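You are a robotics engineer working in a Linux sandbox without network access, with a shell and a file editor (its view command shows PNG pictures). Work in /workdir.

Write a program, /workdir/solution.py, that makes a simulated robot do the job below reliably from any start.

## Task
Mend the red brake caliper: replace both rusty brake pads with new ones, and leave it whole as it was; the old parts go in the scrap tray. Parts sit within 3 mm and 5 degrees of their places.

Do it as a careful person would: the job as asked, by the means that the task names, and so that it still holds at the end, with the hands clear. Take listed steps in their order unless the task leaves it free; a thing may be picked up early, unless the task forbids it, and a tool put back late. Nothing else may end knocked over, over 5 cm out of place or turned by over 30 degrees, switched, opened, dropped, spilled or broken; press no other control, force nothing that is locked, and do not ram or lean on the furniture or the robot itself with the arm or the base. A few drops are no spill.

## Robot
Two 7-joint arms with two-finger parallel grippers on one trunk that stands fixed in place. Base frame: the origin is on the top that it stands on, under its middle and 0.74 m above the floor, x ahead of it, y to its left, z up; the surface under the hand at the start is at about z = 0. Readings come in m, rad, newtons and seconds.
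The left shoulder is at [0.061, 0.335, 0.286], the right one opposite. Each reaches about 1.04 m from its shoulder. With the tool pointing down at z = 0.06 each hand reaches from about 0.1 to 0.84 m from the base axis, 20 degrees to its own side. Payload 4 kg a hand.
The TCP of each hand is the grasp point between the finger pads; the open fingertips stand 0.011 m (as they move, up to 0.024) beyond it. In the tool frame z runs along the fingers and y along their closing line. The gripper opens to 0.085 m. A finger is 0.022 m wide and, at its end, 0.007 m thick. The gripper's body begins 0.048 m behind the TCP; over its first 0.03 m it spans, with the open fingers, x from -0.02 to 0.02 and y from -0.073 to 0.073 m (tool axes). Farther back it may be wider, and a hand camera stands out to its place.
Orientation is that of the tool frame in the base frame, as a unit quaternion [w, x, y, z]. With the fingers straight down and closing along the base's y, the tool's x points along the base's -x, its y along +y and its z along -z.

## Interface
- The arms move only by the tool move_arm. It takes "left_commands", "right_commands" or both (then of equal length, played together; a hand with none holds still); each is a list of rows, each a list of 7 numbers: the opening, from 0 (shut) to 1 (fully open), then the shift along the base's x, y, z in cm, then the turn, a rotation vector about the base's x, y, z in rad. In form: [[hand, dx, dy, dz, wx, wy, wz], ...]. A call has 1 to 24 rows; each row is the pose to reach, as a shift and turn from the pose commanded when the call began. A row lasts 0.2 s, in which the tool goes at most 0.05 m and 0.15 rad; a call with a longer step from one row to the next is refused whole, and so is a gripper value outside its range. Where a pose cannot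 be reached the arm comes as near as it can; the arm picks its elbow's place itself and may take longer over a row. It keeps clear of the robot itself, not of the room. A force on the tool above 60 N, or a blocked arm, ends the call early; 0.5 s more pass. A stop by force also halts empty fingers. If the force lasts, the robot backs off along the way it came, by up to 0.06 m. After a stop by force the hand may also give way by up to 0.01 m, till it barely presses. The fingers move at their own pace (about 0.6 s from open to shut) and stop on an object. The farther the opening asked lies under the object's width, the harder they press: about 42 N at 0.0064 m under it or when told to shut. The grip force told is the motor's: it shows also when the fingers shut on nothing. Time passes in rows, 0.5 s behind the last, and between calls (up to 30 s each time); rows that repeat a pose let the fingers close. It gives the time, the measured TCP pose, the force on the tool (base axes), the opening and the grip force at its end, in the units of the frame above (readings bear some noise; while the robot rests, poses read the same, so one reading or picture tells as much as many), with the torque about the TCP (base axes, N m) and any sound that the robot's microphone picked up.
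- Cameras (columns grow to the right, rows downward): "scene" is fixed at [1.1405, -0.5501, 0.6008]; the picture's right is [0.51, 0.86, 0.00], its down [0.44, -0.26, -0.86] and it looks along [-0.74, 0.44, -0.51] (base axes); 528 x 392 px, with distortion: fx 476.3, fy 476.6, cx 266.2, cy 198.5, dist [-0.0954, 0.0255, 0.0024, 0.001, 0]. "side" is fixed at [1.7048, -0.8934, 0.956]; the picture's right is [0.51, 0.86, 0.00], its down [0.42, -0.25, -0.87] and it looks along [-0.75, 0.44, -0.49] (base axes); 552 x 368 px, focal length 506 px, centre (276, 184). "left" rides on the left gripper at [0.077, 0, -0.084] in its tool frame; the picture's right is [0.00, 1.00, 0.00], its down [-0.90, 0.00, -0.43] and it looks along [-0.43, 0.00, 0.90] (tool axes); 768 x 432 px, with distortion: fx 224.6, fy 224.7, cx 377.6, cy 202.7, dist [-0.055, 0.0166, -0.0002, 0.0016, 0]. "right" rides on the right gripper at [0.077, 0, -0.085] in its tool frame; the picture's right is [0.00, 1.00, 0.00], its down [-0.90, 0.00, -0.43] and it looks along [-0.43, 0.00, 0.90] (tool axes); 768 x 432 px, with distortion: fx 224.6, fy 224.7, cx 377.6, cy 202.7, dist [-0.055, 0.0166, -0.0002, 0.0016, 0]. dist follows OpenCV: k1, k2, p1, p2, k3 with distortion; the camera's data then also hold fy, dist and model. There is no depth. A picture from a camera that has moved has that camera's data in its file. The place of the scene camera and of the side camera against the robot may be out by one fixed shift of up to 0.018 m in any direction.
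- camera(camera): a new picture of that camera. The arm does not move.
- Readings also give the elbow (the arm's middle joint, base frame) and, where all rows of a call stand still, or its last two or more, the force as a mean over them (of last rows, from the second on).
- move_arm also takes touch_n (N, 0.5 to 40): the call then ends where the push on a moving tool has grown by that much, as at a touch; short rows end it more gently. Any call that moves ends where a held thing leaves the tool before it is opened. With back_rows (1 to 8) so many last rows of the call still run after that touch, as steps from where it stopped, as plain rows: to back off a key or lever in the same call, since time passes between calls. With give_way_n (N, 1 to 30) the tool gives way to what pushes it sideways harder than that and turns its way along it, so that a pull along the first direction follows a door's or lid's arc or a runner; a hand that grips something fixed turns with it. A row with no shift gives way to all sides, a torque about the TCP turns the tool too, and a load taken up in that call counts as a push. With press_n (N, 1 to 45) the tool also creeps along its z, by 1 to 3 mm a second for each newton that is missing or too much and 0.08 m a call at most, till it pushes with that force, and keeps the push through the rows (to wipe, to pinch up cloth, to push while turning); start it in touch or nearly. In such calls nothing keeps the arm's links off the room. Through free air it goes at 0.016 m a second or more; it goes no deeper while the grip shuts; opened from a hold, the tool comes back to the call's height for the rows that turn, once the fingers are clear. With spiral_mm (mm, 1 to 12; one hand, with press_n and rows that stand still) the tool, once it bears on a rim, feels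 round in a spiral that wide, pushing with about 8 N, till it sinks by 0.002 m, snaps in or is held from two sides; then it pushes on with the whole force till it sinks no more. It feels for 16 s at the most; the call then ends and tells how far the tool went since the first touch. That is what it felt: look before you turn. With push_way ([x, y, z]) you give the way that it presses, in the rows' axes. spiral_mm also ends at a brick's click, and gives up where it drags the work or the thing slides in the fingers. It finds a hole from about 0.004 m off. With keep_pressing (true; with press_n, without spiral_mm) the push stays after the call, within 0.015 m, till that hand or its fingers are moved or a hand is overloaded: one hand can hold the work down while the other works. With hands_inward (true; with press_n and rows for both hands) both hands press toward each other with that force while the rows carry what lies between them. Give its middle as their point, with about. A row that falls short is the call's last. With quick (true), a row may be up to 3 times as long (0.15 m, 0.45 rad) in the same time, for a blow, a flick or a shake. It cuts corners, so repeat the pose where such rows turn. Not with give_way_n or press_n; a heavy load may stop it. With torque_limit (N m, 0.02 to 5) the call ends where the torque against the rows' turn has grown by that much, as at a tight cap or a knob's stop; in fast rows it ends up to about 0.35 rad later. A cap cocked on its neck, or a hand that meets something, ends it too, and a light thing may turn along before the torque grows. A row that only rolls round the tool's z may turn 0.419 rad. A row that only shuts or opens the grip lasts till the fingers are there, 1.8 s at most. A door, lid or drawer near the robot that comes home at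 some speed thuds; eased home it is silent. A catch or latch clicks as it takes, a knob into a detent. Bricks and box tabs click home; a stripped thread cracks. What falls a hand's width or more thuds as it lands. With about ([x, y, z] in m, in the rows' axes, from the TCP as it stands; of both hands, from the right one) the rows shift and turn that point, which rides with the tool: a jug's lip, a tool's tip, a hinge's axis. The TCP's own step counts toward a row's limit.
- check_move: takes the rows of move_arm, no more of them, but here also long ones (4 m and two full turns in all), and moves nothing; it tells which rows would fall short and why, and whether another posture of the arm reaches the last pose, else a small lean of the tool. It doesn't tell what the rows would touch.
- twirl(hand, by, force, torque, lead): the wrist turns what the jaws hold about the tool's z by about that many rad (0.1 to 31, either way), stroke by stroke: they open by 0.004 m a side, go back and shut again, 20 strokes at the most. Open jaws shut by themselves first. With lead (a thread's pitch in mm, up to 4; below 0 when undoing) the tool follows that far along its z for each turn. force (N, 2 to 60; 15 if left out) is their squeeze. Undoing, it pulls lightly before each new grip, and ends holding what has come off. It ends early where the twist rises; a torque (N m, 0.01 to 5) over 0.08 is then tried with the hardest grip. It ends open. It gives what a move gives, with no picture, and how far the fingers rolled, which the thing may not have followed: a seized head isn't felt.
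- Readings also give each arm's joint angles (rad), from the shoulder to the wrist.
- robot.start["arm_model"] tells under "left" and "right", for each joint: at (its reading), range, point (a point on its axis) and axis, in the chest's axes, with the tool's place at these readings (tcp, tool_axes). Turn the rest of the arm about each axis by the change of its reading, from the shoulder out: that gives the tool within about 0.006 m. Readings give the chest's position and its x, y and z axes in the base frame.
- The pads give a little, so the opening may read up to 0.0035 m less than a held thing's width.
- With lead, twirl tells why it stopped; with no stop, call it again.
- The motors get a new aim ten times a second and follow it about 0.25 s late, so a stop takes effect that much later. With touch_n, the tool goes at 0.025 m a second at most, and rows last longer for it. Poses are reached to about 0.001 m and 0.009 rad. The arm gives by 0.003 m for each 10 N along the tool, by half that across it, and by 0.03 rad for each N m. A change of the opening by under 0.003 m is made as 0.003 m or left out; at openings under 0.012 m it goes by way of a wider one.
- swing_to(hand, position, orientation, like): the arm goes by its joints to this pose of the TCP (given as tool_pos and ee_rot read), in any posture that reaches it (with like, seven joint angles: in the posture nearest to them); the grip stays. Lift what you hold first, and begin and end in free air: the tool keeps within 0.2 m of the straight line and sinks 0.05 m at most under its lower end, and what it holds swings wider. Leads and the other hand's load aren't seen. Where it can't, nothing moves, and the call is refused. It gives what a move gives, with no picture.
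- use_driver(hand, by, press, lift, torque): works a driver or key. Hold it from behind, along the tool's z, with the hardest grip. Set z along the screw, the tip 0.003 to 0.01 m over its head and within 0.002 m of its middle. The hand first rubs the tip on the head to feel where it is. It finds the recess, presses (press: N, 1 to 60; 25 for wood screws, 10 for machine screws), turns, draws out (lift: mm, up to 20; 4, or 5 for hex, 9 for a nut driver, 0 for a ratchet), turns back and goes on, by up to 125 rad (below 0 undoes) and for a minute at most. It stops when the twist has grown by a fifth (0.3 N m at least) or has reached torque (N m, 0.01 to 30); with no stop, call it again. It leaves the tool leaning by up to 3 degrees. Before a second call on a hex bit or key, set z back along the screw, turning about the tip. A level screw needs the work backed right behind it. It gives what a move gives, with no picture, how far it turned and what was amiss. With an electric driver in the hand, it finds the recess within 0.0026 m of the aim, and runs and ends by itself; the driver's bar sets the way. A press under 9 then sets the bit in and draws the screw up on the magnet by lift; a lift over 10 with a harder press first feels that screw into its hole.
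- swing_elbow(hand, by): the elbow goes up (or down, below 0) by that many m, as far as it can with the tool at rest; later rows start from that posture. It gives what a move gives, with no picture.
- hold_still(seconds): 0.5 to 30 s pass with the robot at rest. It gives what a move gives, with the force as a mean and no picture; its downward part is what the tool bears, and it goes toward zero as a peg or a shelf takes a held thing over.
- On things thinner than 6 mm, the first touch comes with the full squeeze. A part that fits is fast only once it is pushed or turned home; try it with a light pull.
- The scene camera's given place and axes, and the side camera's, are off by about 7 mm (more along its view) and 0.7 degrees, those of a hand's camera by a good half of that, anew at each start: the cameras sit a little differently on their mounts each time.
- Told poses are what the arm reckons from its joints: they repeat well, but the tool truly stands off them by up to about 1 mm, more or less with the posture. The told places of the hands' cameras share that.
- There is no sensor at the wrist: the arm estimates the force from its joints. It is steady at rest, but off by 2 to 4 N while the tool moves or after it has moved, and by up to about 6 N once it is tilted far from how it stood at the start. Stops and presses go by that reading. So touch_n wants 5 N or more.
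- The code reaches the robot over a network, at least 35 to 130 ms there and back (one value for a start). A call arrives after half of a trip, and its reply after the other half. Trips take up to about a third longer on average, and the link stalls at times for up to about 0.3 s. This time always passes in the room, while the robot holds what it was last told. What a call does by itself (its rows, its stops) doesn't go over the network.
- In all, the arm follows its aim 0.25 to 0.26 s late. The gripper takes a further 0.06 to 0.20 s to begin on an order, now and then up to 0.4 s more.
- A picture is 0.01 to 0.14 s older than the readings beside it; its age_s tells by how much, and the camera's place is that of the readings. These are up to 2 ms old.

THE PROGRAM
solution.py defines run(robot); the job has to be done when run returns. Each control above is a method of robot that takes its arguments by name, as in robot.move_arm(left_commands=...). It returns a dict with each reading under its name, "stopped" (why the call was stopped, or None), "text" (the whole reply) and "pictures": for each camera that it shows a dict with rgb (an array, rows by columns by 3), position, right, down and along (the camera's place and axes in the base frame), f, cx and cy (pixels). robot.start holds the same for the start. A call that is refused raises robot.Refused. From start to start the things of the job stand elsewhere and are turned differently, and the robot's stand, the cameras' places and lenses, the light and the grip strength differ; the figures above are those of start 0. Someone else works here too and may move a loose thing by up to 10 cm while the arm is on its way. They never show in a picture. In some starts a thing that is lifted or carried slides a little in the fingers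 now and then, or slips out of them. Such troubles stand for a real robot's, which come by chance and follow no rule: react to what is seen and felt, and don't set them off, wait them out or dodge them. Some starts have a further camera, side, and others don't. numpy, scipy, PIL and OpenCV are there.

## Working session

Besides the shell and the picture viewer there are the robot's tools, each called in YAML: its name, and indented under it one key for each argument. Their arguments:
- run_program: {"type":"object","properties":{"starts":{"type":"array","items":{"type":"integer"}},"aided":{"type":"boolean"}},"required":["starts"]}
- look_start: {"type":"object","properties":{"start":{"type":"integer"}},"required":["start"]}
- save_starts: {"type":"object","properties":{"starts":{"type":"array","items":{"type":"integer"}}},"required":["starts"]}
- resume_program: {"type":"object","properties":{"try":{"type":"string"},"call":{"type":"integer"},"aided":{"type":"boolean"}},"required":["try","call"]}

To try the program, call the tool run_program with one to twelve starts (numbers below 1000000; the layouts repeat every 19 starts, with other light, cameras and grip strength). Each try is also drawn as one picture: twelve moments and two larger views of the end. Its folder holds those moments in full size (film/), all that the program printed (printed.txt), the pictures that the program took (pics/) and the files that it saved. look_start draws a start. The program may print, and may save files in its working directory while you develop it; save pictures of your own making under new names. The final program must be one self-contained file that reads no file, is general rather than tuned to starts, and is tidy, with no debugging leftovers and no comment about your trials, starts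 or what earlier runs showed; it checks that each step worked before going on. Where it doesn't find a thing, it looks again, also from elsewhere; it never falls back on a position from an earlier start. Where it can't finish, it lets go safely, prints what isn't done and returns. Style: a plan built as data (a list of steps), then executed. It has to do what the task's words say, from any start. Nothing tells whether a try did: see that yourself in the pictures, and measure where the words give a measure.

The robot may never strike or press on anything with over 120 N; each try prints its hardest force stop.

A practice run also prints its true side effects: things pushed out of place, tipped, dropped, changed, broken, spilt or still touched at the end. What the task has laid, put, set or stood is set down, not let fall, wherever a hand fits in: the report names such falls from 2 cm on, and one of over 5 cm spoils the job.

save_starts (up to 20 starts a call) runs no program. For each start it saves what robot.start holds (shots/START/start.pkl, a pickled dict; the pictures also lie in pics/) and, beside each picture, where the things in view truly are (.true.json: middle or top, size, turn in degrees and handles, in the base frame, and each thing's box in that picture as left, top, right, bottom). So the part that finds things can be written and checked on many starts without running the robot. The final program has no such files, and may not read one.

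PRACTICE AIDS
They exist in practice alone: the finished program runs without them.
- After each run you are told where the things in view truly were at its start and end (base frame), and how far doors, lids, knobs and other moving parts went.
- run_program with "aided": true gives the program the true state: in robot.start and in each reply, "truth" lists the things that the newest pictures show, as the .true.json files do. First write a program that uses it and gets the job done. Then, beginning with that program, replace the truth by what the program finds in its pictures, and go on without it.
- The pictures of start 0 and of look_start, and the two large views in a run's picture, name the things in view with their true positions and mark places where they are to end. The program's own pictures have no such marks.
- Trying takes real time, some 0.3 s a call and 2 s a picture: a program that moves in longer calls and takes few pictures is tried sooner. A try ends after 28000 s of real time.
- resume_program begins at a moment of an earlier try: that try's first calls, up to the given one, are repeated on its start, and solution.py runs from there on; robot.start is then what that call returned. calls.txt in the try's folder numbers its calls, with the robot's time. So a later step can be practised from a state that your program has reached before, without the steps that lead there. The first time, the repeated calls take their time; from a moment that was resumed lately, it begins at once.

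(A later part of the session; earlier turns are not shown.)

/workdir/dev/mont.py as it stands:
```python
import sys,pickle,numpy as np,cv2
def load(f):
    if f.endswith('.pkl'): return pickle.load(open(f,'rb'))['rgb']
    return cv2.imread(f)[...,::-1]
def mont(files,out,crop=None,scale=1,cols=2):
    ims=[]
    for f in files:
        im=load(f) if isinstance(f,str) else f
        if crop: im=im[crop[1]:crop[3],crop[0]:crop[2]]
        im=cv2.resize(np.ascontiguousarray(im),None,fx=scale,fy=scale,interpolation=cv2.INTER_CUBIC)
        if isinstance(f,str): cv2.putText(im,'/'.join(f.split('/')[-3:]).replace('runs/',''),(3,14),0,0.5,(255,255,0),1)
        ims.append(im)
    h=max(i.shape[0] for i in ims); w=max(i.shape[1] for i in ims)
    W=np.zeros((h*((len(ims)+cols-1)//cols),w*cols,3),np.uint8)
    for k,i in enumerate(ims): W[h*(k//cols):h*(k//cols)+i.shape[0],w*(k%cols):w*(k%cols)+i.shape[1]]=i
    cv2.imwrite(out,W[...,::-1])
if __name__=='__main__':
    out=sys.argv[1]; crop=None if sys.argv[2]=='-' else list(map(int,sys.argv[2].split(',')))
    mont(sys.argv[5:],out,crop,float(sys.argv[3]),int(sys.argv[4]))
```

View /tmp/a.png

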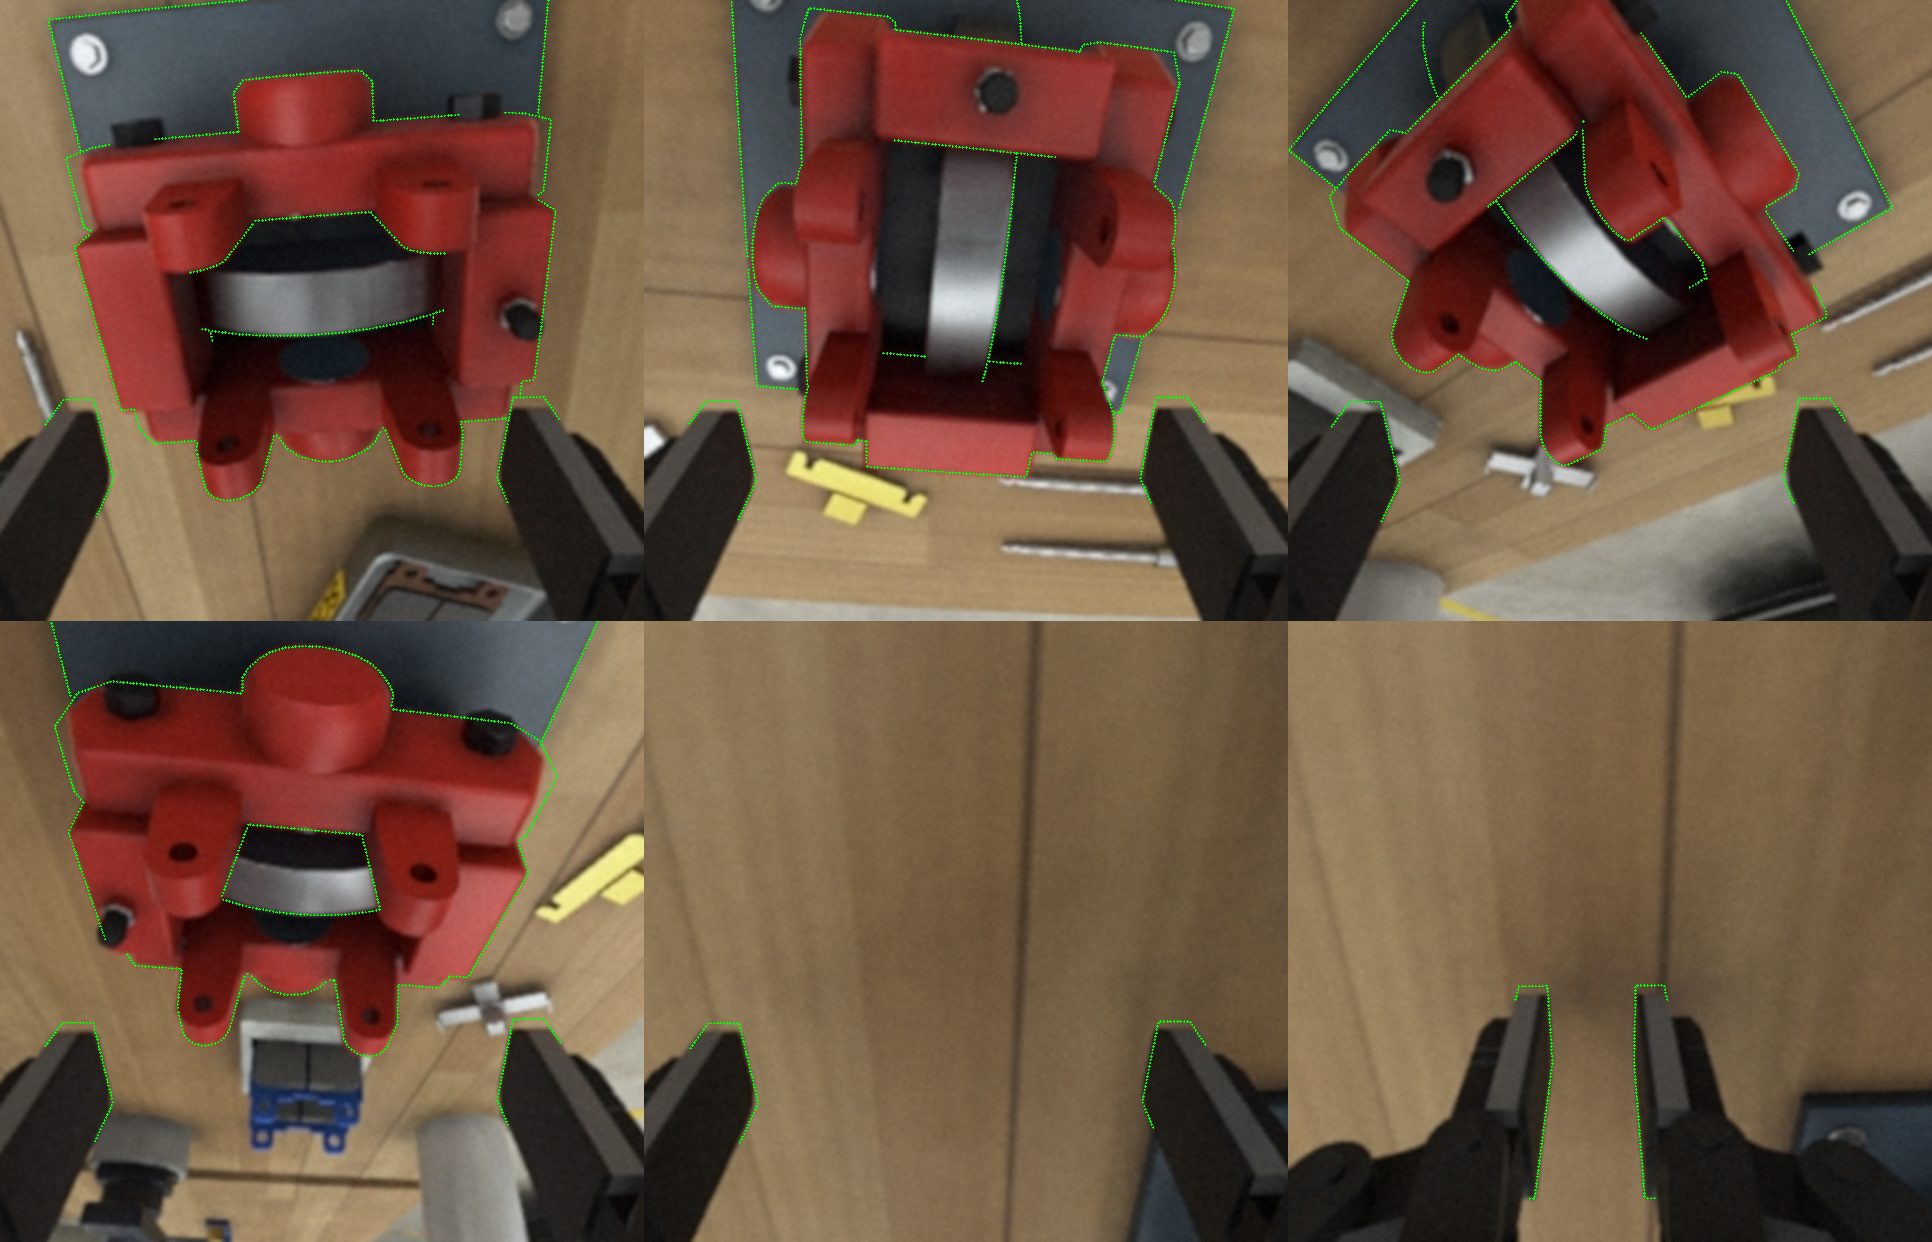

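```bash
cd /workdir; ls; ls dev runs; wc -l dev/*.py; cat dev/base.py dev/kin.py
```

```text
dev
pics
runs
shots
solution.py
start0
dev:
base.py
e1.py
e10.py
e11.py
e12.py
e13.py
e14.py
e2.py
e3.py
e4.py
e5.py
e6.py
e7.py
e8.py
e9.py
geo.py
kin.py
m1.py
m2.py
m3.py
mont.py
rect.py

runs:
002_start0
003_start0
004_start0
005_start0
006_start0
007_start0
008_start0
009_start0
009_start2
010_start2
010_start3
010_start4
011_start0
011_start2
011_start3
012_start2
013_start2
014_start10
014_start11
014_start3
014_start4
014_start5
014_start7
015_start0
   66 dev/base.py
   17 dev/e1.py
   85 dev/e10.py
   69 dev/e11.py
  103 dev/e12.py
   26 dev/e13.py
  111 dev/e14.py
   21 dev/e2.py
   28 dev/e3.py
   27 dev/e4.py
   60 dev/e5.py
   83 dev/e6.py
   94 dev/e7.py
   63 dev/e8.py
   46 dev/e9.py
  123 dev/geo.py
   25 dev/kin.py
   36 dev/m1.py
   14 dev/m2.py
   36 dev/m3.py
   19 dev/mont.py
   16 dev/rect.py
 1168 total
import numpy as np, cv2, pickle, os, time
from scipy.spatial.transform import Rotation as Rot
np.set_printoptions(precision=4,suppress=True,linewidth=170)
def rz(a): return Rot.from_rotvec([0,0,a]).as_matrix()
def rot(v): return Rot.from_rotvec(v).as_matrix()
D=np.radians
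DOWN=np.diag([-1.,1,-1])
def q2m(q): return Rot.from_quat([q[1],q[2],q[3],q[0]]).as_matrix()
def m2q(m):
    q=Rot.from_matrix(m).as_quat(); return [float(q[3]),float(q[0]),float(q[1]),float(q[2])]
def yawR(deg,pitch=0): return rz(D(deg))@rot([0,D(pitch),0])@DOWN
class Arm:
    def __init__(s,robot,side,grip=None):
        s.robot=robot; s.side=side; s.take(robot.start); s.grip=min(1,s.width/0.085) if grip is None else grip; s.n=0
        s.cp=s.p.copy(); s.cR=s.R.copy(); s.kin=Kin(robot.start if 'arm_model' in robot.start else pickle.load(open('/workdir/shots/0/start.pkl','rb')),side)
    def take(s,r):
        s.r=r; s.p=np.array(r[s.side+'_tool_pos']); s.R=q2m(r[s.side+'_ee_rot']); s.width=r[s.side+'_width']
        s.f=np.array(r[s.side+'_force']); s.m=np.array(r[s.side+'_moment']); s.q=r[s.side+'_joint angles']; s.ff=r[s.side+'_finger_force']
    def log(s,tag,p,R):
        r=s.r; extra=[l for l in r['text'].split('\n') if not l.startswith(('time_s','left_','right_','chest','left j','right j'))]
        print(tag,np.round(p,4),'err',np.round((s.p-p)*1000,1),'rot',np.round(Rot.from_matrix(s.R@R.T).as_rotvec()*1000),'f',s.f,'m',s.m,'w',s.width,s.ff,(r['stopped'] or '')[:110],r['time_s'],[e for e in extra if e!=r['stopped']] or '')
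    def natural(s,p,R):
        sg=1 if s.side=='right' else -1; b=s.kin.pt[0]; w=np.array(p)-R[:,2]*0.31
        az=np.arctan2(w[1]-b[1],w[0]-b[0]); yaw=np.arctan2(-R[0,1],R[1,1])
        q=np.array([sg*az,0.5,0,1.4,0,1.2,(np.pi+sg*(yaw-az)+np.pi)%(2*np.pi)-np.pi])
        return s.kin.ik(np.array(p),R,q,q)
    def swing(s,p,R):
        q,e=s.natural(p,R); 
        r=s.robot.swing_to(hand=s.side,position=list(map(float,p)),orientation=m2q(R),like=list(map(float,q))); s.take(r)
        s.cp=np.array(p,float); s.cR=R; s.log('swing',s.cp,R); print('   like',q,round(e,4),'got',s.q)
    def go(s,p=None,R=None,grip=None,step=0.03,turn=0.12,hold=0,quiet=False,**kw):
        p=s.cp if p is None else np.array(p,float); R=s.cR if R is None else R
        if grip is not None: s.grip=grip
        while True:
            d=p-s.cp; w=Rot.from_matrix(R@s.cR.T).as_rotvec()
            n=max(1,int(np.ceil(max(np.linalg.norm(d)/step,np.linalg.norm(w)/turn))))
            k=min(n,24-hold)
            rows=[[float(s.grip),*map(float,d*100*i/n),*map(float,w*i/n)] for i in range(1,k+1)]
            if k==n: rows+=[rows[-1]]*hold
            r=s.robot.move_arm(**{s.side+'_commands':rows},**kw); s.take(r)
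            s.cp=s.cp+d*k/n; s.cR=rot(w*k/n)@s.cR
            if r['stopped'] or np.linalg.norm(s.cp-s.p)>0.03:
                s.cp=s.p.copy(); s.cR=s.R.copy(); break
            if k==n: break
        if not quiet: s.log('go',p,R)
        return r
    def by(s,d,**kw): return s.go(s.cp+np.array(d),**kw)
    def jaw(s,w): return s.go(grip=w/0.085)
    def pic(s,name,cam=None,show=None):
        cam=cam or s.side
        r=s.robot.camera(camera=cam); p=r['pictures'][cam]
        pickle.dump(dict(p,tp=s.p,tR=s.R,truth=r.get('truth'),width=s.width),open(name+'.pkl','wb'))
        s.truth=r.get('truth') or []
        if isinstance(s.truth,dict): s.truth=s.truth['things']
        if show:
            for t in s.truth:
                if any(k in t['name'] for k in show.split(',')): print('   T',name,t['name'],t.get('centre'),t['yaw'],t.get('tilt'),t.get('foot_top_z'))
        return p
CAMP=np.array([0.077,0,-0.085]); CAMA=np.array([-0.4315,0,0.9021])
def look_pose(target,dist,az,el):
    "camera looks at the target along azimuth az, el below the horizon"
    az=D(az); el=D(el)
    a=np.array([np.cos(az)*np.cos(el),np.sin(az)*np.cos(el),-np.sin(el)])
    R=rz(az)@rot([0,el-np.arcsin(0.9021),0])@DOWN
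    c=np.array(target)-a*dist
    return c-R@CAMP,R
class Kin:
    def __init__(s,start,side):
        m=start['arm_model'][side]; c=np.array(start['chest position']); A=np.array(start['chest axes']).T
        s.at=np.array(m['at']); s.rng=np.array(m['range']); s.pt=np.array(m['point'])@A.T+c
        s.ax=np.array(m['axis'])@A.T; s.ax/=np.linalg.norm(s.ax,axis=1)[:,None]
        s.tcp=A@np.array(m['tcp'])+c; s.R0=A@np.array(m['tool_axes']).T
    def fk(s,q):
        R=np.eye(3); t=np.zeros(3); P=[]; Z=[]
        Rs=Rot.from_rotvec(s.ax*(np.asarray(q)-s.at)[:,None]).as_matrix()
        for i in range(7):
            P.append(R@s.pt[i]+t); Z.append(R@s.ax[i])
            t=t+R@(s.pt[i]-Rs[i]@s.pt[i]); R=R@Rs[i]
        return R@s.tcp+t,R@s.R0,np.array(P),np.array(Z)
    def ik(s,p,R,q0,pref=None,n=80):
        q=np.array(q0,float)
        for it in range(n):
            a,B,P,Z=s.fk(q)
            e=np.r_[p-a,0.3*Rot.from_matrix(R@B.T).as_rotvec()]
            J=np.r_[np.cross(Z,a-P).T,0.3*Z.T]
            Ji=J.T@np.linalg.inv(J@J.T+1e-4*np.eye(6))
            dq=Ji@e
            if pref is not None and it<n-10: dq+=(np.eye(7)-Ji@J)@(0.3*(pref-q))
            dq*=min(1,0.4/np.abs(dq).max()+1e-9)
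            q=np.clip(q+dq,s.rng[:,0],s.rng[:,1])
        return q,np.linalg.norm(e)
```

```bash
cd /workdir; cat dev/geo.py; cat dev/m3.py
```

```text
# measuring tool: silhouettes of convex solids fitted to colour edges
exec(open('/workdir/dev/base.py').read())
from scipy.spatial import ConvexHull
from scipy.ndimage import map_coordinates
import itertools
def T(R=np.eye(3),p=(0,0,0)):
    M=np.eye(4); M[:3,:3]=R; M[:3,3]=p; return M
def twist(v): return T(rot(v[3:]),v[:3])
def xf(M,P): return P@M[:3,:3].T+M[:3,3]
BALL=np.array([v for v in itertools.product((-1,0,1),repeat=3) if any(v)],float); BALL/=np.linalg.norm(BALL,axis=1)[:,None]
def box(x,y,z,r=0):
    P=np.array(list(itertools.product(*[(min(a)+r,max(a)-r) for a in (x,y,z)])),float)
    return (P[:,None]+BALL*r).reshape(-1,3) if r else P
def lathe(axis,c,prof,n=20):
    a=np.arange(n)*2*np.pi/n
    return np.vstack([np.insert(np.c_[c[0]+r*np.cos(a),c[1]+r*np.sin(a)],axis,h,1) for h,r in prof])
def prism(axis,ends,pts,r=0):
    pts=np.array(pts,float)
    if r:
        a=np.arange(16)*np.pi/8; pts=(pts[:,None]+r*np.c_[np.cos(a),np.sin(a)]).reshape(-1,2)
    return np.vstack([np.insert(pts,axis,h,1) for h in ends])
class View:
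    def __init__(s,f):
        p=pickle.load(open(f,'rb')); s.pic=p; s.name=f; s.rgb=p['rgb']; s.img=s.rgb.astype(np.float32)
        s.told=T(Rot.from_matrix(np.c_[p['right'],p['down'],p['along']]).as_matrix(),p['position']); s.M=s.told
        s.f=np.array([p['f'],p.get('fy',p['f'])]); s.c=np.array([p['cx'],p['cy']])-OFF; s.k=p.get('dist',np.zeros(5))
    def px(s,C):
        x,y=C[...,0]/C[...,2],C[...,1]/C[...,2]; r=x*x+y*y; k=s.k; g=1+r*(k[0]+r*(k[1]+r*k[4]))
        return np.stack([x*g+2*k[2]*x*y+k[3]*(r+2*x*x),y*g+k[2]*(r+2*y*y)+2*k[3]*x*y],-1)*s.f+s.c
    def project(s,P,M=None):
        M=s.M if M is None else M
        return s.px((P-M[:3,3])@M[:3,:3])
    def ray(s,uv):
        K=np.array([[s.f[0],0,s.c[0]],[0,s.f[1],s.c[1]],[0,0,1]])
        x=cv2.undistortPoints(np.array(uv,float).reshape(-1,1,2),K,s.k).reshape(-1,2)
        return np.c_[x,np.ones(len(x))]@s.M[:3,:3].T
OFF=0.0
def cast(eqs,o,d):
    best=np.full(len(d),np.inf); who=np.full(len(d),-1)
    for i,E in enumerate(eqs):
        a=d@E[:,:3].T; b=-(E[:,:3]@o+E[:,3]); t=b/np.where(np.abs(a)<1e-12,1e-12,a)
        tin=np.where(a<0,t,-np.inf).max(1); tout=np.where(a>=0,t,np.inf).min(1)
        hit=(tin<tout)&(tin>0)&(tin<best); best[hit]=tin[hit]; who[hit]=i
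    return who,best
def samples(v,solids,step=3):
    "solids: (colour, points, use); gives solid, i, j, t, normal"
    eqs=[np.unique(np.round(ConvexHull(P).equations,6),axis=0) for c,P,u in solids]; out=[]
    col=np.array([c for c,P,u in solids]+['bench'])
    for k,(c,P,u) in enumerate(solids):
        if not u: continue
        C=(P-v.M[:3,3])@v.M[:3,:3]
        if C[:,2].min()<0.01: continue
        q=C[:,:2]/C[:,2:]*v.f; h=ConvexHull(q).vertices; h2=np.roll(h,-1); L=np.linalg.norm(q[h2]-q[h],axis=1); cum=np.r_[0,np.cumsum(L)]
        s=np.arange(step/2,cum[-1],step); e=np.searchsorted(cum,s)-1; t=(s-cum[e])/L[e]; i,j=h[e],h2[e]
        t=t*C[i,2]/(t*C[i,2]+(1-t)*C[j,2])
        X=P[i]+(P[j]-P[i])*t[:,None]; uv=v.project(X); d=v.project(X+(P[j]-P[i])*1e-3)-uv; d/=np.linalg.norm(d,axis=1)[:,None]; n=np.c_[d[:,1],-d[:,0]]
        ok=(uv>8).all(1)&(uv<np.array(v.rgb.shape[1::-1])-8).all(1)&(np.linalg.norm((X-v.M[:3,3])@v.M[:3,:2],axis=1)<1.6*((X-v.M[:3,3])@v.M[:3,2]))
        for a in np.where(ok)[0]: out.append((k,i[a],j[a],t[a],*uv[a],*n[a],((X[a]-v.M[:3,3])@v.M[:3,2])))
    o=np.array(out)
    if not len(o): return np.zeros((0,9))
    k=o[:,0].astype(int); uv=o[:,4:6]; n=o[:,6:8]; ok=np.ones(len(o),bool)
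    for off in (-0.4,-2.2,0.6,2.5):
        who,dep=cast(eqs,v.M[:3,3],v.ray(uv+off*n))
        if off==-0.4: ok&=(who==k)|((col[who]==col[k])&(np.abs(dep-o[:,8])<0.002))
        elif off<0: ok&=col[who]==col[k]
        else: ok&=(col[who]!=col[k])&(dep>o[:,8]-0.003)&(col[who]!='hand')
    return o[ok]
def search(v,uv,n,reach):
    t=np.arange(-reach-1,reach+1.01,0.5); tan=np.c_[-n[:,1],n[:,0]]
    pr=sum(cv2.remap(v.img,*[(uv[:,a,None]+n[:,a,None]*t+tan[:,a,None]*w).astype(np.float32) for a in (0,1)],cv2.INTER_CUBIC) for w in (-1,0,1))/3
    g=np.linalg.norm(pr[:,2:]-pr[:,:-2],axis=2); t=t[1:-1]
    pk=(g[:,1:-1]>=g[:,2:])&(g[:,1:-1]>=g[:,:-2]); sc=np.where(pk,np.minimum(g[:,1:-1],40),0)*np.exp(-0.5*(t[1:-1]/(0.6*reach))**2)
    b=sc.argmax(1)+1; r=np.arange(len(b)); a,c,d=g[r,b-1],g[r,b],g[r,b+1]
    return t[b]+0.25*(a-d)/np.minimum(a-2*c+d,-1e-6), np.clip(c/25,0,1)*(sc.max(1)>3)
def fit(views,build,P,free,sig={},reaches=(6,4,3,2,2),verbose=True):
    "build(P,v) -> camera pose, solids"
    P=dict(P); P0=dict(P)
    for reach in reaches:
        rows=[]; rhs=[]; W=[]
        for v in views:
            v.M,S=build(P,v); o=samples(v,S); v.o=o
            if not len(o): continue
            k,i,j=o[:,:3].astype(int).T; t=o[:,3:4]; d,w=search(v,o[:,4:6],o[:,6:8],reach); v.d=d; v.w=w
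            def res(P):
                M,S=build(P,v); base=np.r_[0,np.cumsum([len(s[1]) for s in S])]; A=np.vstack([s[1] for s in S])
                return (v.project(A[base[k]+i]*(1-t)+A[base[k]+j]*t,M)*o[:,6:8]).sum(1)
            r0=res(P); J=np.zeros((len(o),len(free)))
            for a,f in enumerate(free):
                if '@' in f and f.split('@')[1]!=v.name: continue
                J[:,a]=(res({**P,f:P[f]+0.01})-r0)/0.01
            rows.append(J); rhs.append(d); W.append(w)
        J=np.vstack(rows); d=np.concatenate(rhs); w0=np.concatenate(W); x=np.zeros(len(free))
        pr=np.array([1/sig.get(f.split('@')[0],5.0)**2 for f in free]); dx=np.array([P0[f]-P[f] for f in free])
        for it in range(8):
            w=w0/(1+((d-J@x)/max(0.4,reach/5))**2)**2
            H=J.T@(J*w[:,None])+np.diag(pr); x=np.linalg.solve(H,J.T@(w*d)+pr*dx)
        for a,f in enumerate(free): P[f]+=x[a]
    sd=np.sqrt(np.diag(np.linalg.inv(H)))
    if verbose: print('n',len(d),'median res %.2f'%np.median(np.abs(d-J@x)),' '.join('%s=%.2f(%.2f)'%(f,P[f],s) for f,s in zip(free,sd) if '@' not in f))
    return P
def overlay(views,build,P,out,crop,scale,cols):
    ims=[]
    for v in views:
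        v.M,S=build(P,v); o=samples(v,S,1.5)
        im=cv2.resize(np.ascontiguousarray(v.rgb[crop[1]:crop[3],crop[0]:crop[2]]),None,fx=scale,fy=scale,interpolation=cv2.INTER_CUBIC)
        for u in o[:,4:6]: cv2.circle(im,tuple(np.round(((u-crop[:2]+0.5)*scale-0.5)*4).astype(int)),3,(0,255,0),-1,shift=2)
        ims.append(im)
    mont(ims,out,None,1,cols)
exec(open('/workdir/dev/mont.py').read().split('if __name__')[0])
def hand(w,tip=None):
    tip=np.interp(w,[0,20,40,60,71,85],[24.3,24.3,22.6,19.3,16.5,11.0]) if tip is None else tip
    S=[]
    for s in (-1,1):
        S.append(('hand',box((-11,11),(s*w/2,s*(w/2+7)),(tip-38,tip)),False))
        S.append(('hand',np.vstack([box((-14,14),(s*(w/2+5),s*(w/2+15)),(tip-12,tip-11)),box((-20,20),(s*(w/2+2),s*(w/2+32)),(tip-40,tip-39)),box((-20,20),(s*10,s*73),(-60,-48))]),False))
    S.append(('hand',box((-38,38),(-40,40),(-80,-55)),False))
    return S
MOUNT=T(np.array([[0,1,0],[-0.9021,0,-0.4315],[-0.4315,0,0.9021]]).T,[0.077,0,-0.085])
def put(M,S): return [(c,xf(M,P*1e-3),u) for c,P,u in S]
def cam(P,v):
    e=np.array([P.get(f'e{i}@{v.name}',0) for i in range(6)])*1e-3
    return v.told@twist(e)@twist(np.array([P[f'c{i}'] for i in range(6)])*1e-3)
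def tool(v): return T(v.pic['tR'],v.pic['tp'])
exec(open('/workdir/dev/geo.py').read())
import sys
OFF=float(sys.argv[1])
G=dict(pl=85.8,plz=6,bro=62.7,bri=38.5,brx=26.7,brz=78.5,sy=59.3,sym=65,sx=46.5,si=26.5,sz=70.3,szb=35,sch=6,bx0=26.5,bx1=39.1,br=8.5,pz=96,py=27.5,pr=19,px=61.6,pcz=51.5,dx=9,dz=72,dr=85,bin=14,bout=36,
 fx=11,ft=6.5,fl=37.5,tip85=11,tip40=22.5,tip20=24.3,tip0=24.3,fo=0)
def caliper(P):
    S=[('slate',box((-P['pl'],P['pl']),(-P['pl'],P['pl']),(0,P['plz'])),True),('dark',box((-26,26),(-45,45),(6,40)),False)]
    a=np.linspace(0.15,np.pi-0.15,24); S.append(('disc',prism(0,(-P['dx'],P['dx']),np.c_[P['dr']*np.cos(a),P['dz']-P['dr']+P['dr']*np.sin(a)]),True))
    S.append(('dark',lathe(2,(0,49),[(78,3.6),(94,3.6)]),False))
    for s in (-1,1):
        S.append(('red',box((-P['brx'],P['brx']),(s*P['bri'],s*P['bro']),(45,P['brz']),1),True))
        pts=[(t*y,z) for t in (-1,1) for y,z in ((P['sy'],P['sz']),(P['sym'],P['sz']-P['sch']),(P['sym'],P['szb']+P['sch']),(P['sy'],P['szb']))]
        S.append(('red',prism(0,(s*P['si'],s*P['sx']),pts),True))
        S.append(('red',lathe(0,(0,P['pcz']),[(s*40,P['pr']),(s*(P['px']-3),P['pr']),(s*P['px'],P['pr']-3)]),True))
        for t in (-1,1):
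            S.append(('red',np.vstack([lathe(0,(t*P['py'],P['pz']),[(s*P['bx0'],P['br']),(s*P['bx1'],P['br'])]),box((s*P['bx0'],s*P['bx1']),(t*P['bin'],t*P['bout']),(69,70))]),True))
            S.append(('bolt',lathe(2,(s*73,t*73),[(6,6),(10,4)]),False))
            S.append(('dark',lathe(0,(t*49,55),[(s*44,6),(s*51,6)]),False))
    return S
def fingers(P,w):
    tip=P['tip%d'%(5*round(w/5))]; w=w+P['fo']
    return [('pad',box((-P['fx'],P['fx']),(s*w/2,s*(w/2+P['ft'])),(tip-P['fl'],tip)),True) for s in (-1,1)]+[h for i,h in enumerate(hand(w,tip)) if i not in (0,2)]
def build(P,v):
    M=T(rz(P['yaw']*1e-3),np.array([0.47,-0.135,0])+np.array([P['x'],P['y'],P['z']])*1e-3)
    e=np.array([P.get(f'e{i}@{v.name}',0) for i in range(6)])*1e-3; K=tool(v)@twist(e)
    C=K@np.linalg.inv(tool(v))@v.told@twist(np.array([P[f'c{i}'] for i in range(6)])*1e-3)
    return C,(put(M,caliper(P)) if '/g' not in v.name else [])+put(K,fingers(P,v.pic['width']*1e3))
if __name__=='__main__':
    V=[View(f'runs/015_start0/e{i}.pkl') for i in range(6)]+[View(f'runs/003_start0/g{i}.pkl') for i in (85,40,20,0)]
    P=dict(G,x=0,y=0,z=0,yaw=0,c0=2.8,c1=-1.7,c2=9.6,c3=-2.6,c4=2.8,c5=4.7)
    C=[f'c{i}' for i in range(6)]; E=[f'e{i}@{v.name}' for v in V[:6] for i in range(6)]; P.update({e:0 for e in E}); sig={**{c:10 for c in C},**{f'e{i}':0.5 if i<3 else 1.5 for i in range(6)}}
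    P=fit(V,build,P,C+E+['x','y'],sig,(6,4))
    P=fit(V,build,P,C+E+['x','y','yaw']+[k for k in G if k not in ('py','pz')],{**sig,'tip85':0.3,'fx':0.3,'fo':0.3},(4,3,2,2,2))
    print(np.round([[P[f'e{i}@{v.name}'] for i in range(6)] for v in V[:6]],1))
    pickle.dump(P,open('/tmp/P3.pkl','wb'))
    overlay([V[i] for i in (0,1,2,5,6,8)],build,P,'/tmp/a.png',(240,70,520,340),2.3,3)
```

```bash
cd /workdir; cat dev/e14.py; cat dev/rect.py
```

```text
def heard(A): return ' '.join(l for l in A.r['text'].split('\n') if 'heard' in l)
def find(A,name,cam='right'):
    A.pic('tmp',cam=cam); return [t for t in A.truth if t['name']==name]
def inhand(A,name,tag):
    A.pic(tag); ts=[t for t in A.truth if t['name']==name]
    if not ts: print(tag,'not seen'); return
    t=min(ts,key=lambda t:np.linalg.norm(np.array(t['centre'])-A.p))
    print(tag,'t',A.r['time_s'],name,t['centre'],t['yaw'],t['tilt'],'tool',np.round(A.R.T@(np.array(t['centre'])-A.p)*1e3,1),'w',A.width)
    return t
def pins(A,tag):
    A.pic(tag); ts=sorted([t for t in A.truth if t['name']=='pad pin'],key=lambda t:t['centre'][1]); print(tag,[(round((t['centre'][0]-0.472)*1e3),t['tilt']) for t in ts],end=' '); return [t['centre'][0]-0.472 for t in ts]
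def work(A,c,dist,lead,amp=0.3,dep=0.017):
    u=np.array([np.sign(dist),0,0]); off=np.zeros(3); s=0; o=[]; hist=[]; f0=A.f.copy(); wy=0
    for i in range(60):
        a=amp*(-1)**i; R=rot([a,0,0])@yawR(180); ahead=min(s+lead,abs(dist)+0.002)
        P0=A.cp+A.cR[:,2]*dep; P1=c+u*ahead+off; w=Rot.from_matrix(R@A.cR.T).as_rotvec(); n=max(3,int(np.ceil(np.linalg.norm(w)/0.125)))
        r=A.robot.move_arm(right_commands=[[A.grip,*((P1-P0)*100*k/n),*(w*k/n)] for k in range(1,n+1)],about=list(A.cR[:,2]*dep)); A.take(r); A.cR=R; A.cp=P1-R[:,2]*dep
        q=A.p+A.R[:,2]*dep-c; s=q@u; hist.append(s)
        if i%3==0: o.append('%.0f/%.0fN'%(s*1e3,(A.f-f0)@u))
        if r['stopped']: o.append(r['stopped'][30:70]); A.cp=A.p.copy(); A.cR=A.R.copy(); break
        if s>abs(dist)-0.0003 or (i>6 and s<hist[-7]+0.001): break
        off-=0.3*(q-u*s)
    A.go(c+u*s+[0,0,dep],yawR(180),quiet=True); print(' [',i,' '.join(o),np.round(off*1e3,1),']',end=' ')
def shove(A,dist):
    c=A.cp.copy(); p0=A.p.copy(); s=0; off=np.zeros(3); o=[]; f0=A.f.copy(); lag=0
    for i in range(30):
        ahead=min(s+min(lag+0.008,0.016),dist+0.012); A.go(c+[-ahead,0,0]+off,step=0.004,quiet=True); q=A.p-p0; s2=-q[0]; off[1:]-=0.7*q[1:]; lag=ahead-s2
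        o.append('%.0f/%.0fN'%(s2*1e3,(A.f-f0)[0]))
        if s2<s+0.0007: break
        s=s2
    A.go(c+[-s+0.005,0,0],quiet=True); print(' [',' '.join(o),']',end=' ')
def run(robot):
    A=Arm(robot,'right'); L=Arm(robot,'left'); Q=dict(quiet=True)
    _go=A.go
    def go(*a,**k):
        r=_go(*a,**k)
        if r['stopped'] and 'asked' not in r['stopped']: print('!!',r['time_s'],A.p,r['stopped'][:70],heard(A)); A.pic('x%d'%r['time_s'],show='pad,clip,spring'); raise SystemExit
        elif heard(A): print('  ',r['time_s'],heard(A))
        return r
    A.go=go; A.log=lambda tag,p,R:print('  ',np.round(A.p*1e3,1),A.f,'touch' if A.r['stopped'] else '')
    try: job(A,L,Q)
    except SystemExit: pass
def shots(A,name,tgt,views):
    for i,(d,az,el) in enumerate(views):
        p,R=look_pose(tgt,d,az,el); A.go([p[0],p[1],max(p[2],0.2)],R,grip=1,quiet=True); A.go(p,R,quiet=True); A.pic(f'{name}{i}'); A.go([p[0],p[1],max(p[2],0.2)],quiet=True)
def job(A,L,Q):
    L.go([L.p[0],L.p[1],0.42],**Q); L.go([0.35,0.2,0.42],**Q)
    A.go([0.4,-0.3,0.36],**Q); A.swing([0.40,-0.28,0.34],yawR(-90))
    R1=yawR(0,-30); tab=np.array([0.4285,-0.135,0.114]); g1=tab-R1[:,2]*0.019
    A.go(g1+[0,0,0.06],R1,grip=0.4,**Q); A.go(g1,**Q); A.go(grip=0,**Q); print('grip',A.ff)
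    A.by([0,0,0.03],step=0.004,touch_n=30,**Q); A.go([0.40,-0.28,0.18],yawR(-90,-30),**Q)
    R2=yawR(-110,60); A.go([0.42,-0.31,0.1],R2,**Q); A.go([0.42,-0.31,0.04],**Q)
    A.by([0,0,-0.03],step=0.002,touch_n=5,**Q); print(A.r['stopped']); A.go(grip=0.4,**Q); A.by([0,0,0.16],**Q); A.go([0.5,-0.2,0.2],yawR(-120),**Q)
    Y=(-0.1625,-0.1075); spots=([0.52,-0.27],[0.53,-0.32])
    for k,y in enumerate(Y):
        e=0
        for it in range(6):
            x=0.523+e if e<0.024 else 0.497+e
            A.go([x,y,0.16],yawR(180),grip=0.026/0.085,**Q); A.go([x,y,0.113],**Q); A.go(grip=0,**Q)
            if e>=0.024: work(A,np.array([x,y,0.096]),0.093-e,0.012,0.2); break
            work(A,np.array([x,y,0.096]),0.03-e,0.007)
            A.go(grip=0.3,**Q); A.by([0,0,0.05],**Q); e=pins(A,f'q{k}')[-1]if k else pins(A,f'q{k}')[0]; print()
        inhand(A,'pad pin',f'ph{k}'); A.go([0.6,-0.27,0.12],**Q); A.go([spots[k][0]+0.06,spots[k][1],0.04],**Q); A.by([0,0,-0.03],step=0.002,touch_n=5); A.go(grip=0.25,**Q); A.by([0,0,0.05],**Q); inhand(A,'pad pin',f'pb{k}'); A.by([0,0,0.08],**Q)
    A.go([0.47,-0.135,0.17],**Q); A.go([0.47,-0.135,0.118],**Q); A.go(grip=0,**Q)
    A.by([0,0,0.04],touch_n=10,**Q); A.go([0.31,-0.27,0.16],yawR(-150),**Q); A.go([0.31,-0.27,0.045],**Q); inhand(A,'cross spring','s1'); A.by([0,0,-0.03],step=0.002,touch_n=5,**Q); A.go(grip=0.3,**Q); A.by([0,0,0.13],**Q)
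    shots(A,'sp',[0.31,-0.27,0.012],[(0.12,-150,70),(0.13,-150,35),(0.13,-60,35),(0.13,-105,40)])
    for k,x in enumerate((0.4925,0.4475)):
        A.go([x,-0.135,0.18],yawR(-90),grip=0.24,**Q); A.go([x,-0.135,0.101],**Q); A.go(grip=0,**Q)
        A.by([0,0,0.075],step=0.01,touch_n=15,**Q)
        if A.r['stopped']: print('lift stopped'); return
        t=find(A,'scrap','scene')[0]; ty=t['yaw']; u=rz(D(ty))[:,0]; c=np.array(t['top'])
        R=rz(D(ty))@rot([0,-D(45),0])@yawR(-90); b=c+u*(0.0 if k else 0.066); g=b-R[:,2]*0.064
        A.go([0.6,-0.16,0.18],**Q); A.go(g+[0,0,0.06],R,**Q); A.go(g+[0,0,0.012],**Q); A.by([0,0,-0.03],step=0.002,touch_n=5,**Q)
        A.go(grip=0.22,**Q); A.go(A.cp-R[:,2]*0.04,step=0.01,**Q); A.by([0,0,0.11],**Q); A.go([0.58,-0.16,0.2],yawR(-90),**Q)
    shots(A,'t',[0.729,-0.093,0.01],[(0.2,-20,55),(0.22,-70,60)])
    shots(A,'e',[0.47,-0.135,0.08],[(0.15,-10,65),(0.15,-90,65),(0.16,-135,50),(0.15,-180,65),(0.15,-270,65),(0.17,-180,40)])
    A.go([0.47,-0.135,0.2],yawR(-90),**Q)
    for k,(sg,yaw) in enumerate(((-1,-90),(1,-270))):
        A.go([0.3,-0.16,0.2],yawR(-90),grip=0.35,**Q)
        t=max([t for t in find(A,'new brake pad') if t['centre'][2]<0.05],key=lambda t:t['centre'][0]); c=np.array(t['centre'])
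        A.go(c+[0,0,0.1],**Q); A.go([c[0],c[1],0.064],**Q); A.go(grip=0,**Q); A.by([0,0,0.04],step=0.01,touch_n=15,**Q); A.by([0.03,0,0.08],**Q)
        if k: A.go([0.4,-0.135,0.185],yawR(-180),**Q)
        x=0.47+sg*0.0185
        A.go([x-sg*0.004,-0.135,0.185],yawR(yaw),**Q); A.go([x-sg*0.004,-0.135,0.172],**Q); t=inhand(A,'new brake pad',f'n{k}1')
        if not t or A.width<0.01: return
        off=np.array(t['centre'])-A.p; x-=off[0]; y=-0.135-off[1]
        A.go([x-sg*0.004,y,0.150],step=0.005,touch_n=8); A.go([x,y,0.150],step=0.003)
        A.go([x,y,0.094],step=0.004,touch_n=8); inhand(A,'new brake pad',f'n{k}2')
        if A.p[2]>0.108: return
        A.go(grip=0.3,**Q); A.by([0,0,0.08],**Q); inhand(A,'new brake pad',f'n{k}3')
        if k: A.go([0.4,-0.2,0.185],yawR(-180),**Q)
    t=find(A,'cross spring')[0]; c=np.array(t['centre']); print('  spring',c,t['yaw'],t['tilt'])
    A.go([c[0],c[1],0.17],yawR(-150),grip=0.3,**Q); A.go([c[0],c[1],0.0345],**Q); A.go(grip=0,**Q); A.by([0,0,0.12],**Q); A.go([0.47,-0.135,0.15],yawR(180),**Q); t=inhand(A,'cross spring','s4'); off=np.array(t['centre'])-A.p; A.go([0.47-off[0],-0.135-off[1],0.13],**Q); A.by([0,0,-0.018],step=0.004,touch_n=8); A.go(grip=0.3,**Q); A.by([0,0,0.05],**Q); inhand(A,'cross spring','s5')
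    for k,y in enumerate(Y):
        A.go([spots[k][0],spots[k][1],0.15],**Q); t=min([t for t in find(A,'pad pin') if t['centre'][2]<0.02],key=lambda t:abs(t['centre'][1]-spots[k][1])); c=np.array(t['centre']); print('  pin',t['centre'],t['yaw'],t['tilt'])
        A.go([c[0]+0.003,c[1],0.032],yawR(180,1.73),grip=0.25,**Q); A.by([0,0,-0.015],step=0.002,touch_n=5); A.by([0,0,0.0012],**Q); A.go(grip=0,**Q); z=A.p[2]; A.by([0,0,0.11],**Q)
        A.go([0.575,y,0.125],yawR(180),**Q); A.go([0.571,y,0.096+z-0.00446],**Q); inhand(A,'pad pin',f'pi{k}')
        A.by([-0.02,0,0],step=0.002,touch_n=7); dep=z-0.00446; c=A.cp-[0,0,dep]; work(A,c,0.524-c[0],0.007,0.25,dep); A.go(grip=0.3,**Q); A.by([0,0,0.05],**Q); e=pins(A,'r')[-1 if k else 1]; twist=False
        for it in range(6):
            if twist:
                x=0.523+e-0.003*(e>0.01); A.go([x,y,0.16],grip=0.026/0.085,**Q); A.go([x,y,0.113],**Q); A.go(grip=0,**Q); work(A,np.array([x,y,0.096]),-min(e,0.014),0.007); A.go(grip=0.3,**Q)
            else:
                x=0.524+e+0.015; A.go([x,y+0.002,0.15],grip=0,**Q); A.go([x,y+0.002,0.114],**Q); shove(A,e+0.004)
            A.by([0,0,0.05],**Q); e=pins(A,f'r{k}')[-1 if k else 1]; twist=not twist; print()
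            if e<0.0008: break
    A.go([0.42,-0.25,0.18],yawR(-90),**Q)
    t=find(A,'pin clip')[0]; c=np.array(t['centre']); print('  clip',t['centre'],t['yaw'],t['tilt'])
    R2=yawR(-110,60); u=rz(D(-110))[:,0]; tb=c+u*0.008; g=tb-R2[:,2]*0.019; g[2]=0.0235
    A.go(g+[0,0,0.08],R2,grip=0.4,**Q); A.go(g+[0,0,0.006],**Q); A.by([0,0,-0.015],step=0.002,touch_n=5); A.by([0,0,0.001],**Q); A.go(grip=0,**Q); inhand(A,'pin clip','c3'); A.by([0,0,0.14],**Q)
    A.go([0.40,-0.25,0.18],yawR(-90,-30),**Q); A.go(g1+[0,0,0.03],R1,**Q); t=inhand(A,'pin clip','c4'); off=np.array(t['centre'])-A.p; g=np.array([0.4285,-0.135,0.106])-off
    A.go(g+[0,0,0.02],**Q); A.go(g+[0,0,-0.008],step=0.002,touch_n=25); inhand(A,'pin clip','c5'); A.go(grip=0.4,**Q); A.by([0,0,0.1],**Q); inhand(A,'pin clip','c6')
exec(open('/workdir/dev/geo.py').read())
P1=pickle.load(open('/tmp/P1.pkl','rb')) if os.path.exists('/tmp/P1.pkl') else dict(c0=2.9,c1=-1.7,c2=9.6,c3=-2.6,c4=2.8,c5=4.7)
def V(f):
    v=View(f); v.M=cam(P1,v); return v
def rect(f,o,u,w,ru,rw,k=6,gain=1.0):
    v=V(f); a=np.arange(ru[0],ru[1],1/k); b=np.arange(rw[1],rw[0],-1/k)
    X=np.array(o)+1e-3*(a[None,:,None]*np.array(u)+b[:,None,None]*np.array(w)); uv=v.project(X).astype(np.float32)
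    im=cv2.remap(v.rgb,uv[...,0],uv[...,1],cv2.INTER_CUBIC); im=np.clip(255*(im/255.)**(1/gain),0,255).astype(np.uint8)
    for x in range(int(np.ceil(ru[0]/10))*10,ru[1],10):
        im[::6,int((x-ru[0])*k)]=(0,255,0); cv2.putText(im,str(x),(int((x-ru[0])*k),12),0,0.4,(255,255,0))
    for y in range(int(np.ceil(rw[0]/10))*10,rw[1],10):
        im[min(len(im)-1,int((rw[1]-y)*k)),::6]=(0,255,0); cv2.putText(im,str(y),(0,int((rw[1]-y)*k)),0,0.4,(255,255,0))
    return im
def truth(f,name):
    t=pickle.load(open(f,'rb'))['truth']; t=t['things'] if isinstance(t,dict) else t
    return [x for x in t if x['name']==name]
```

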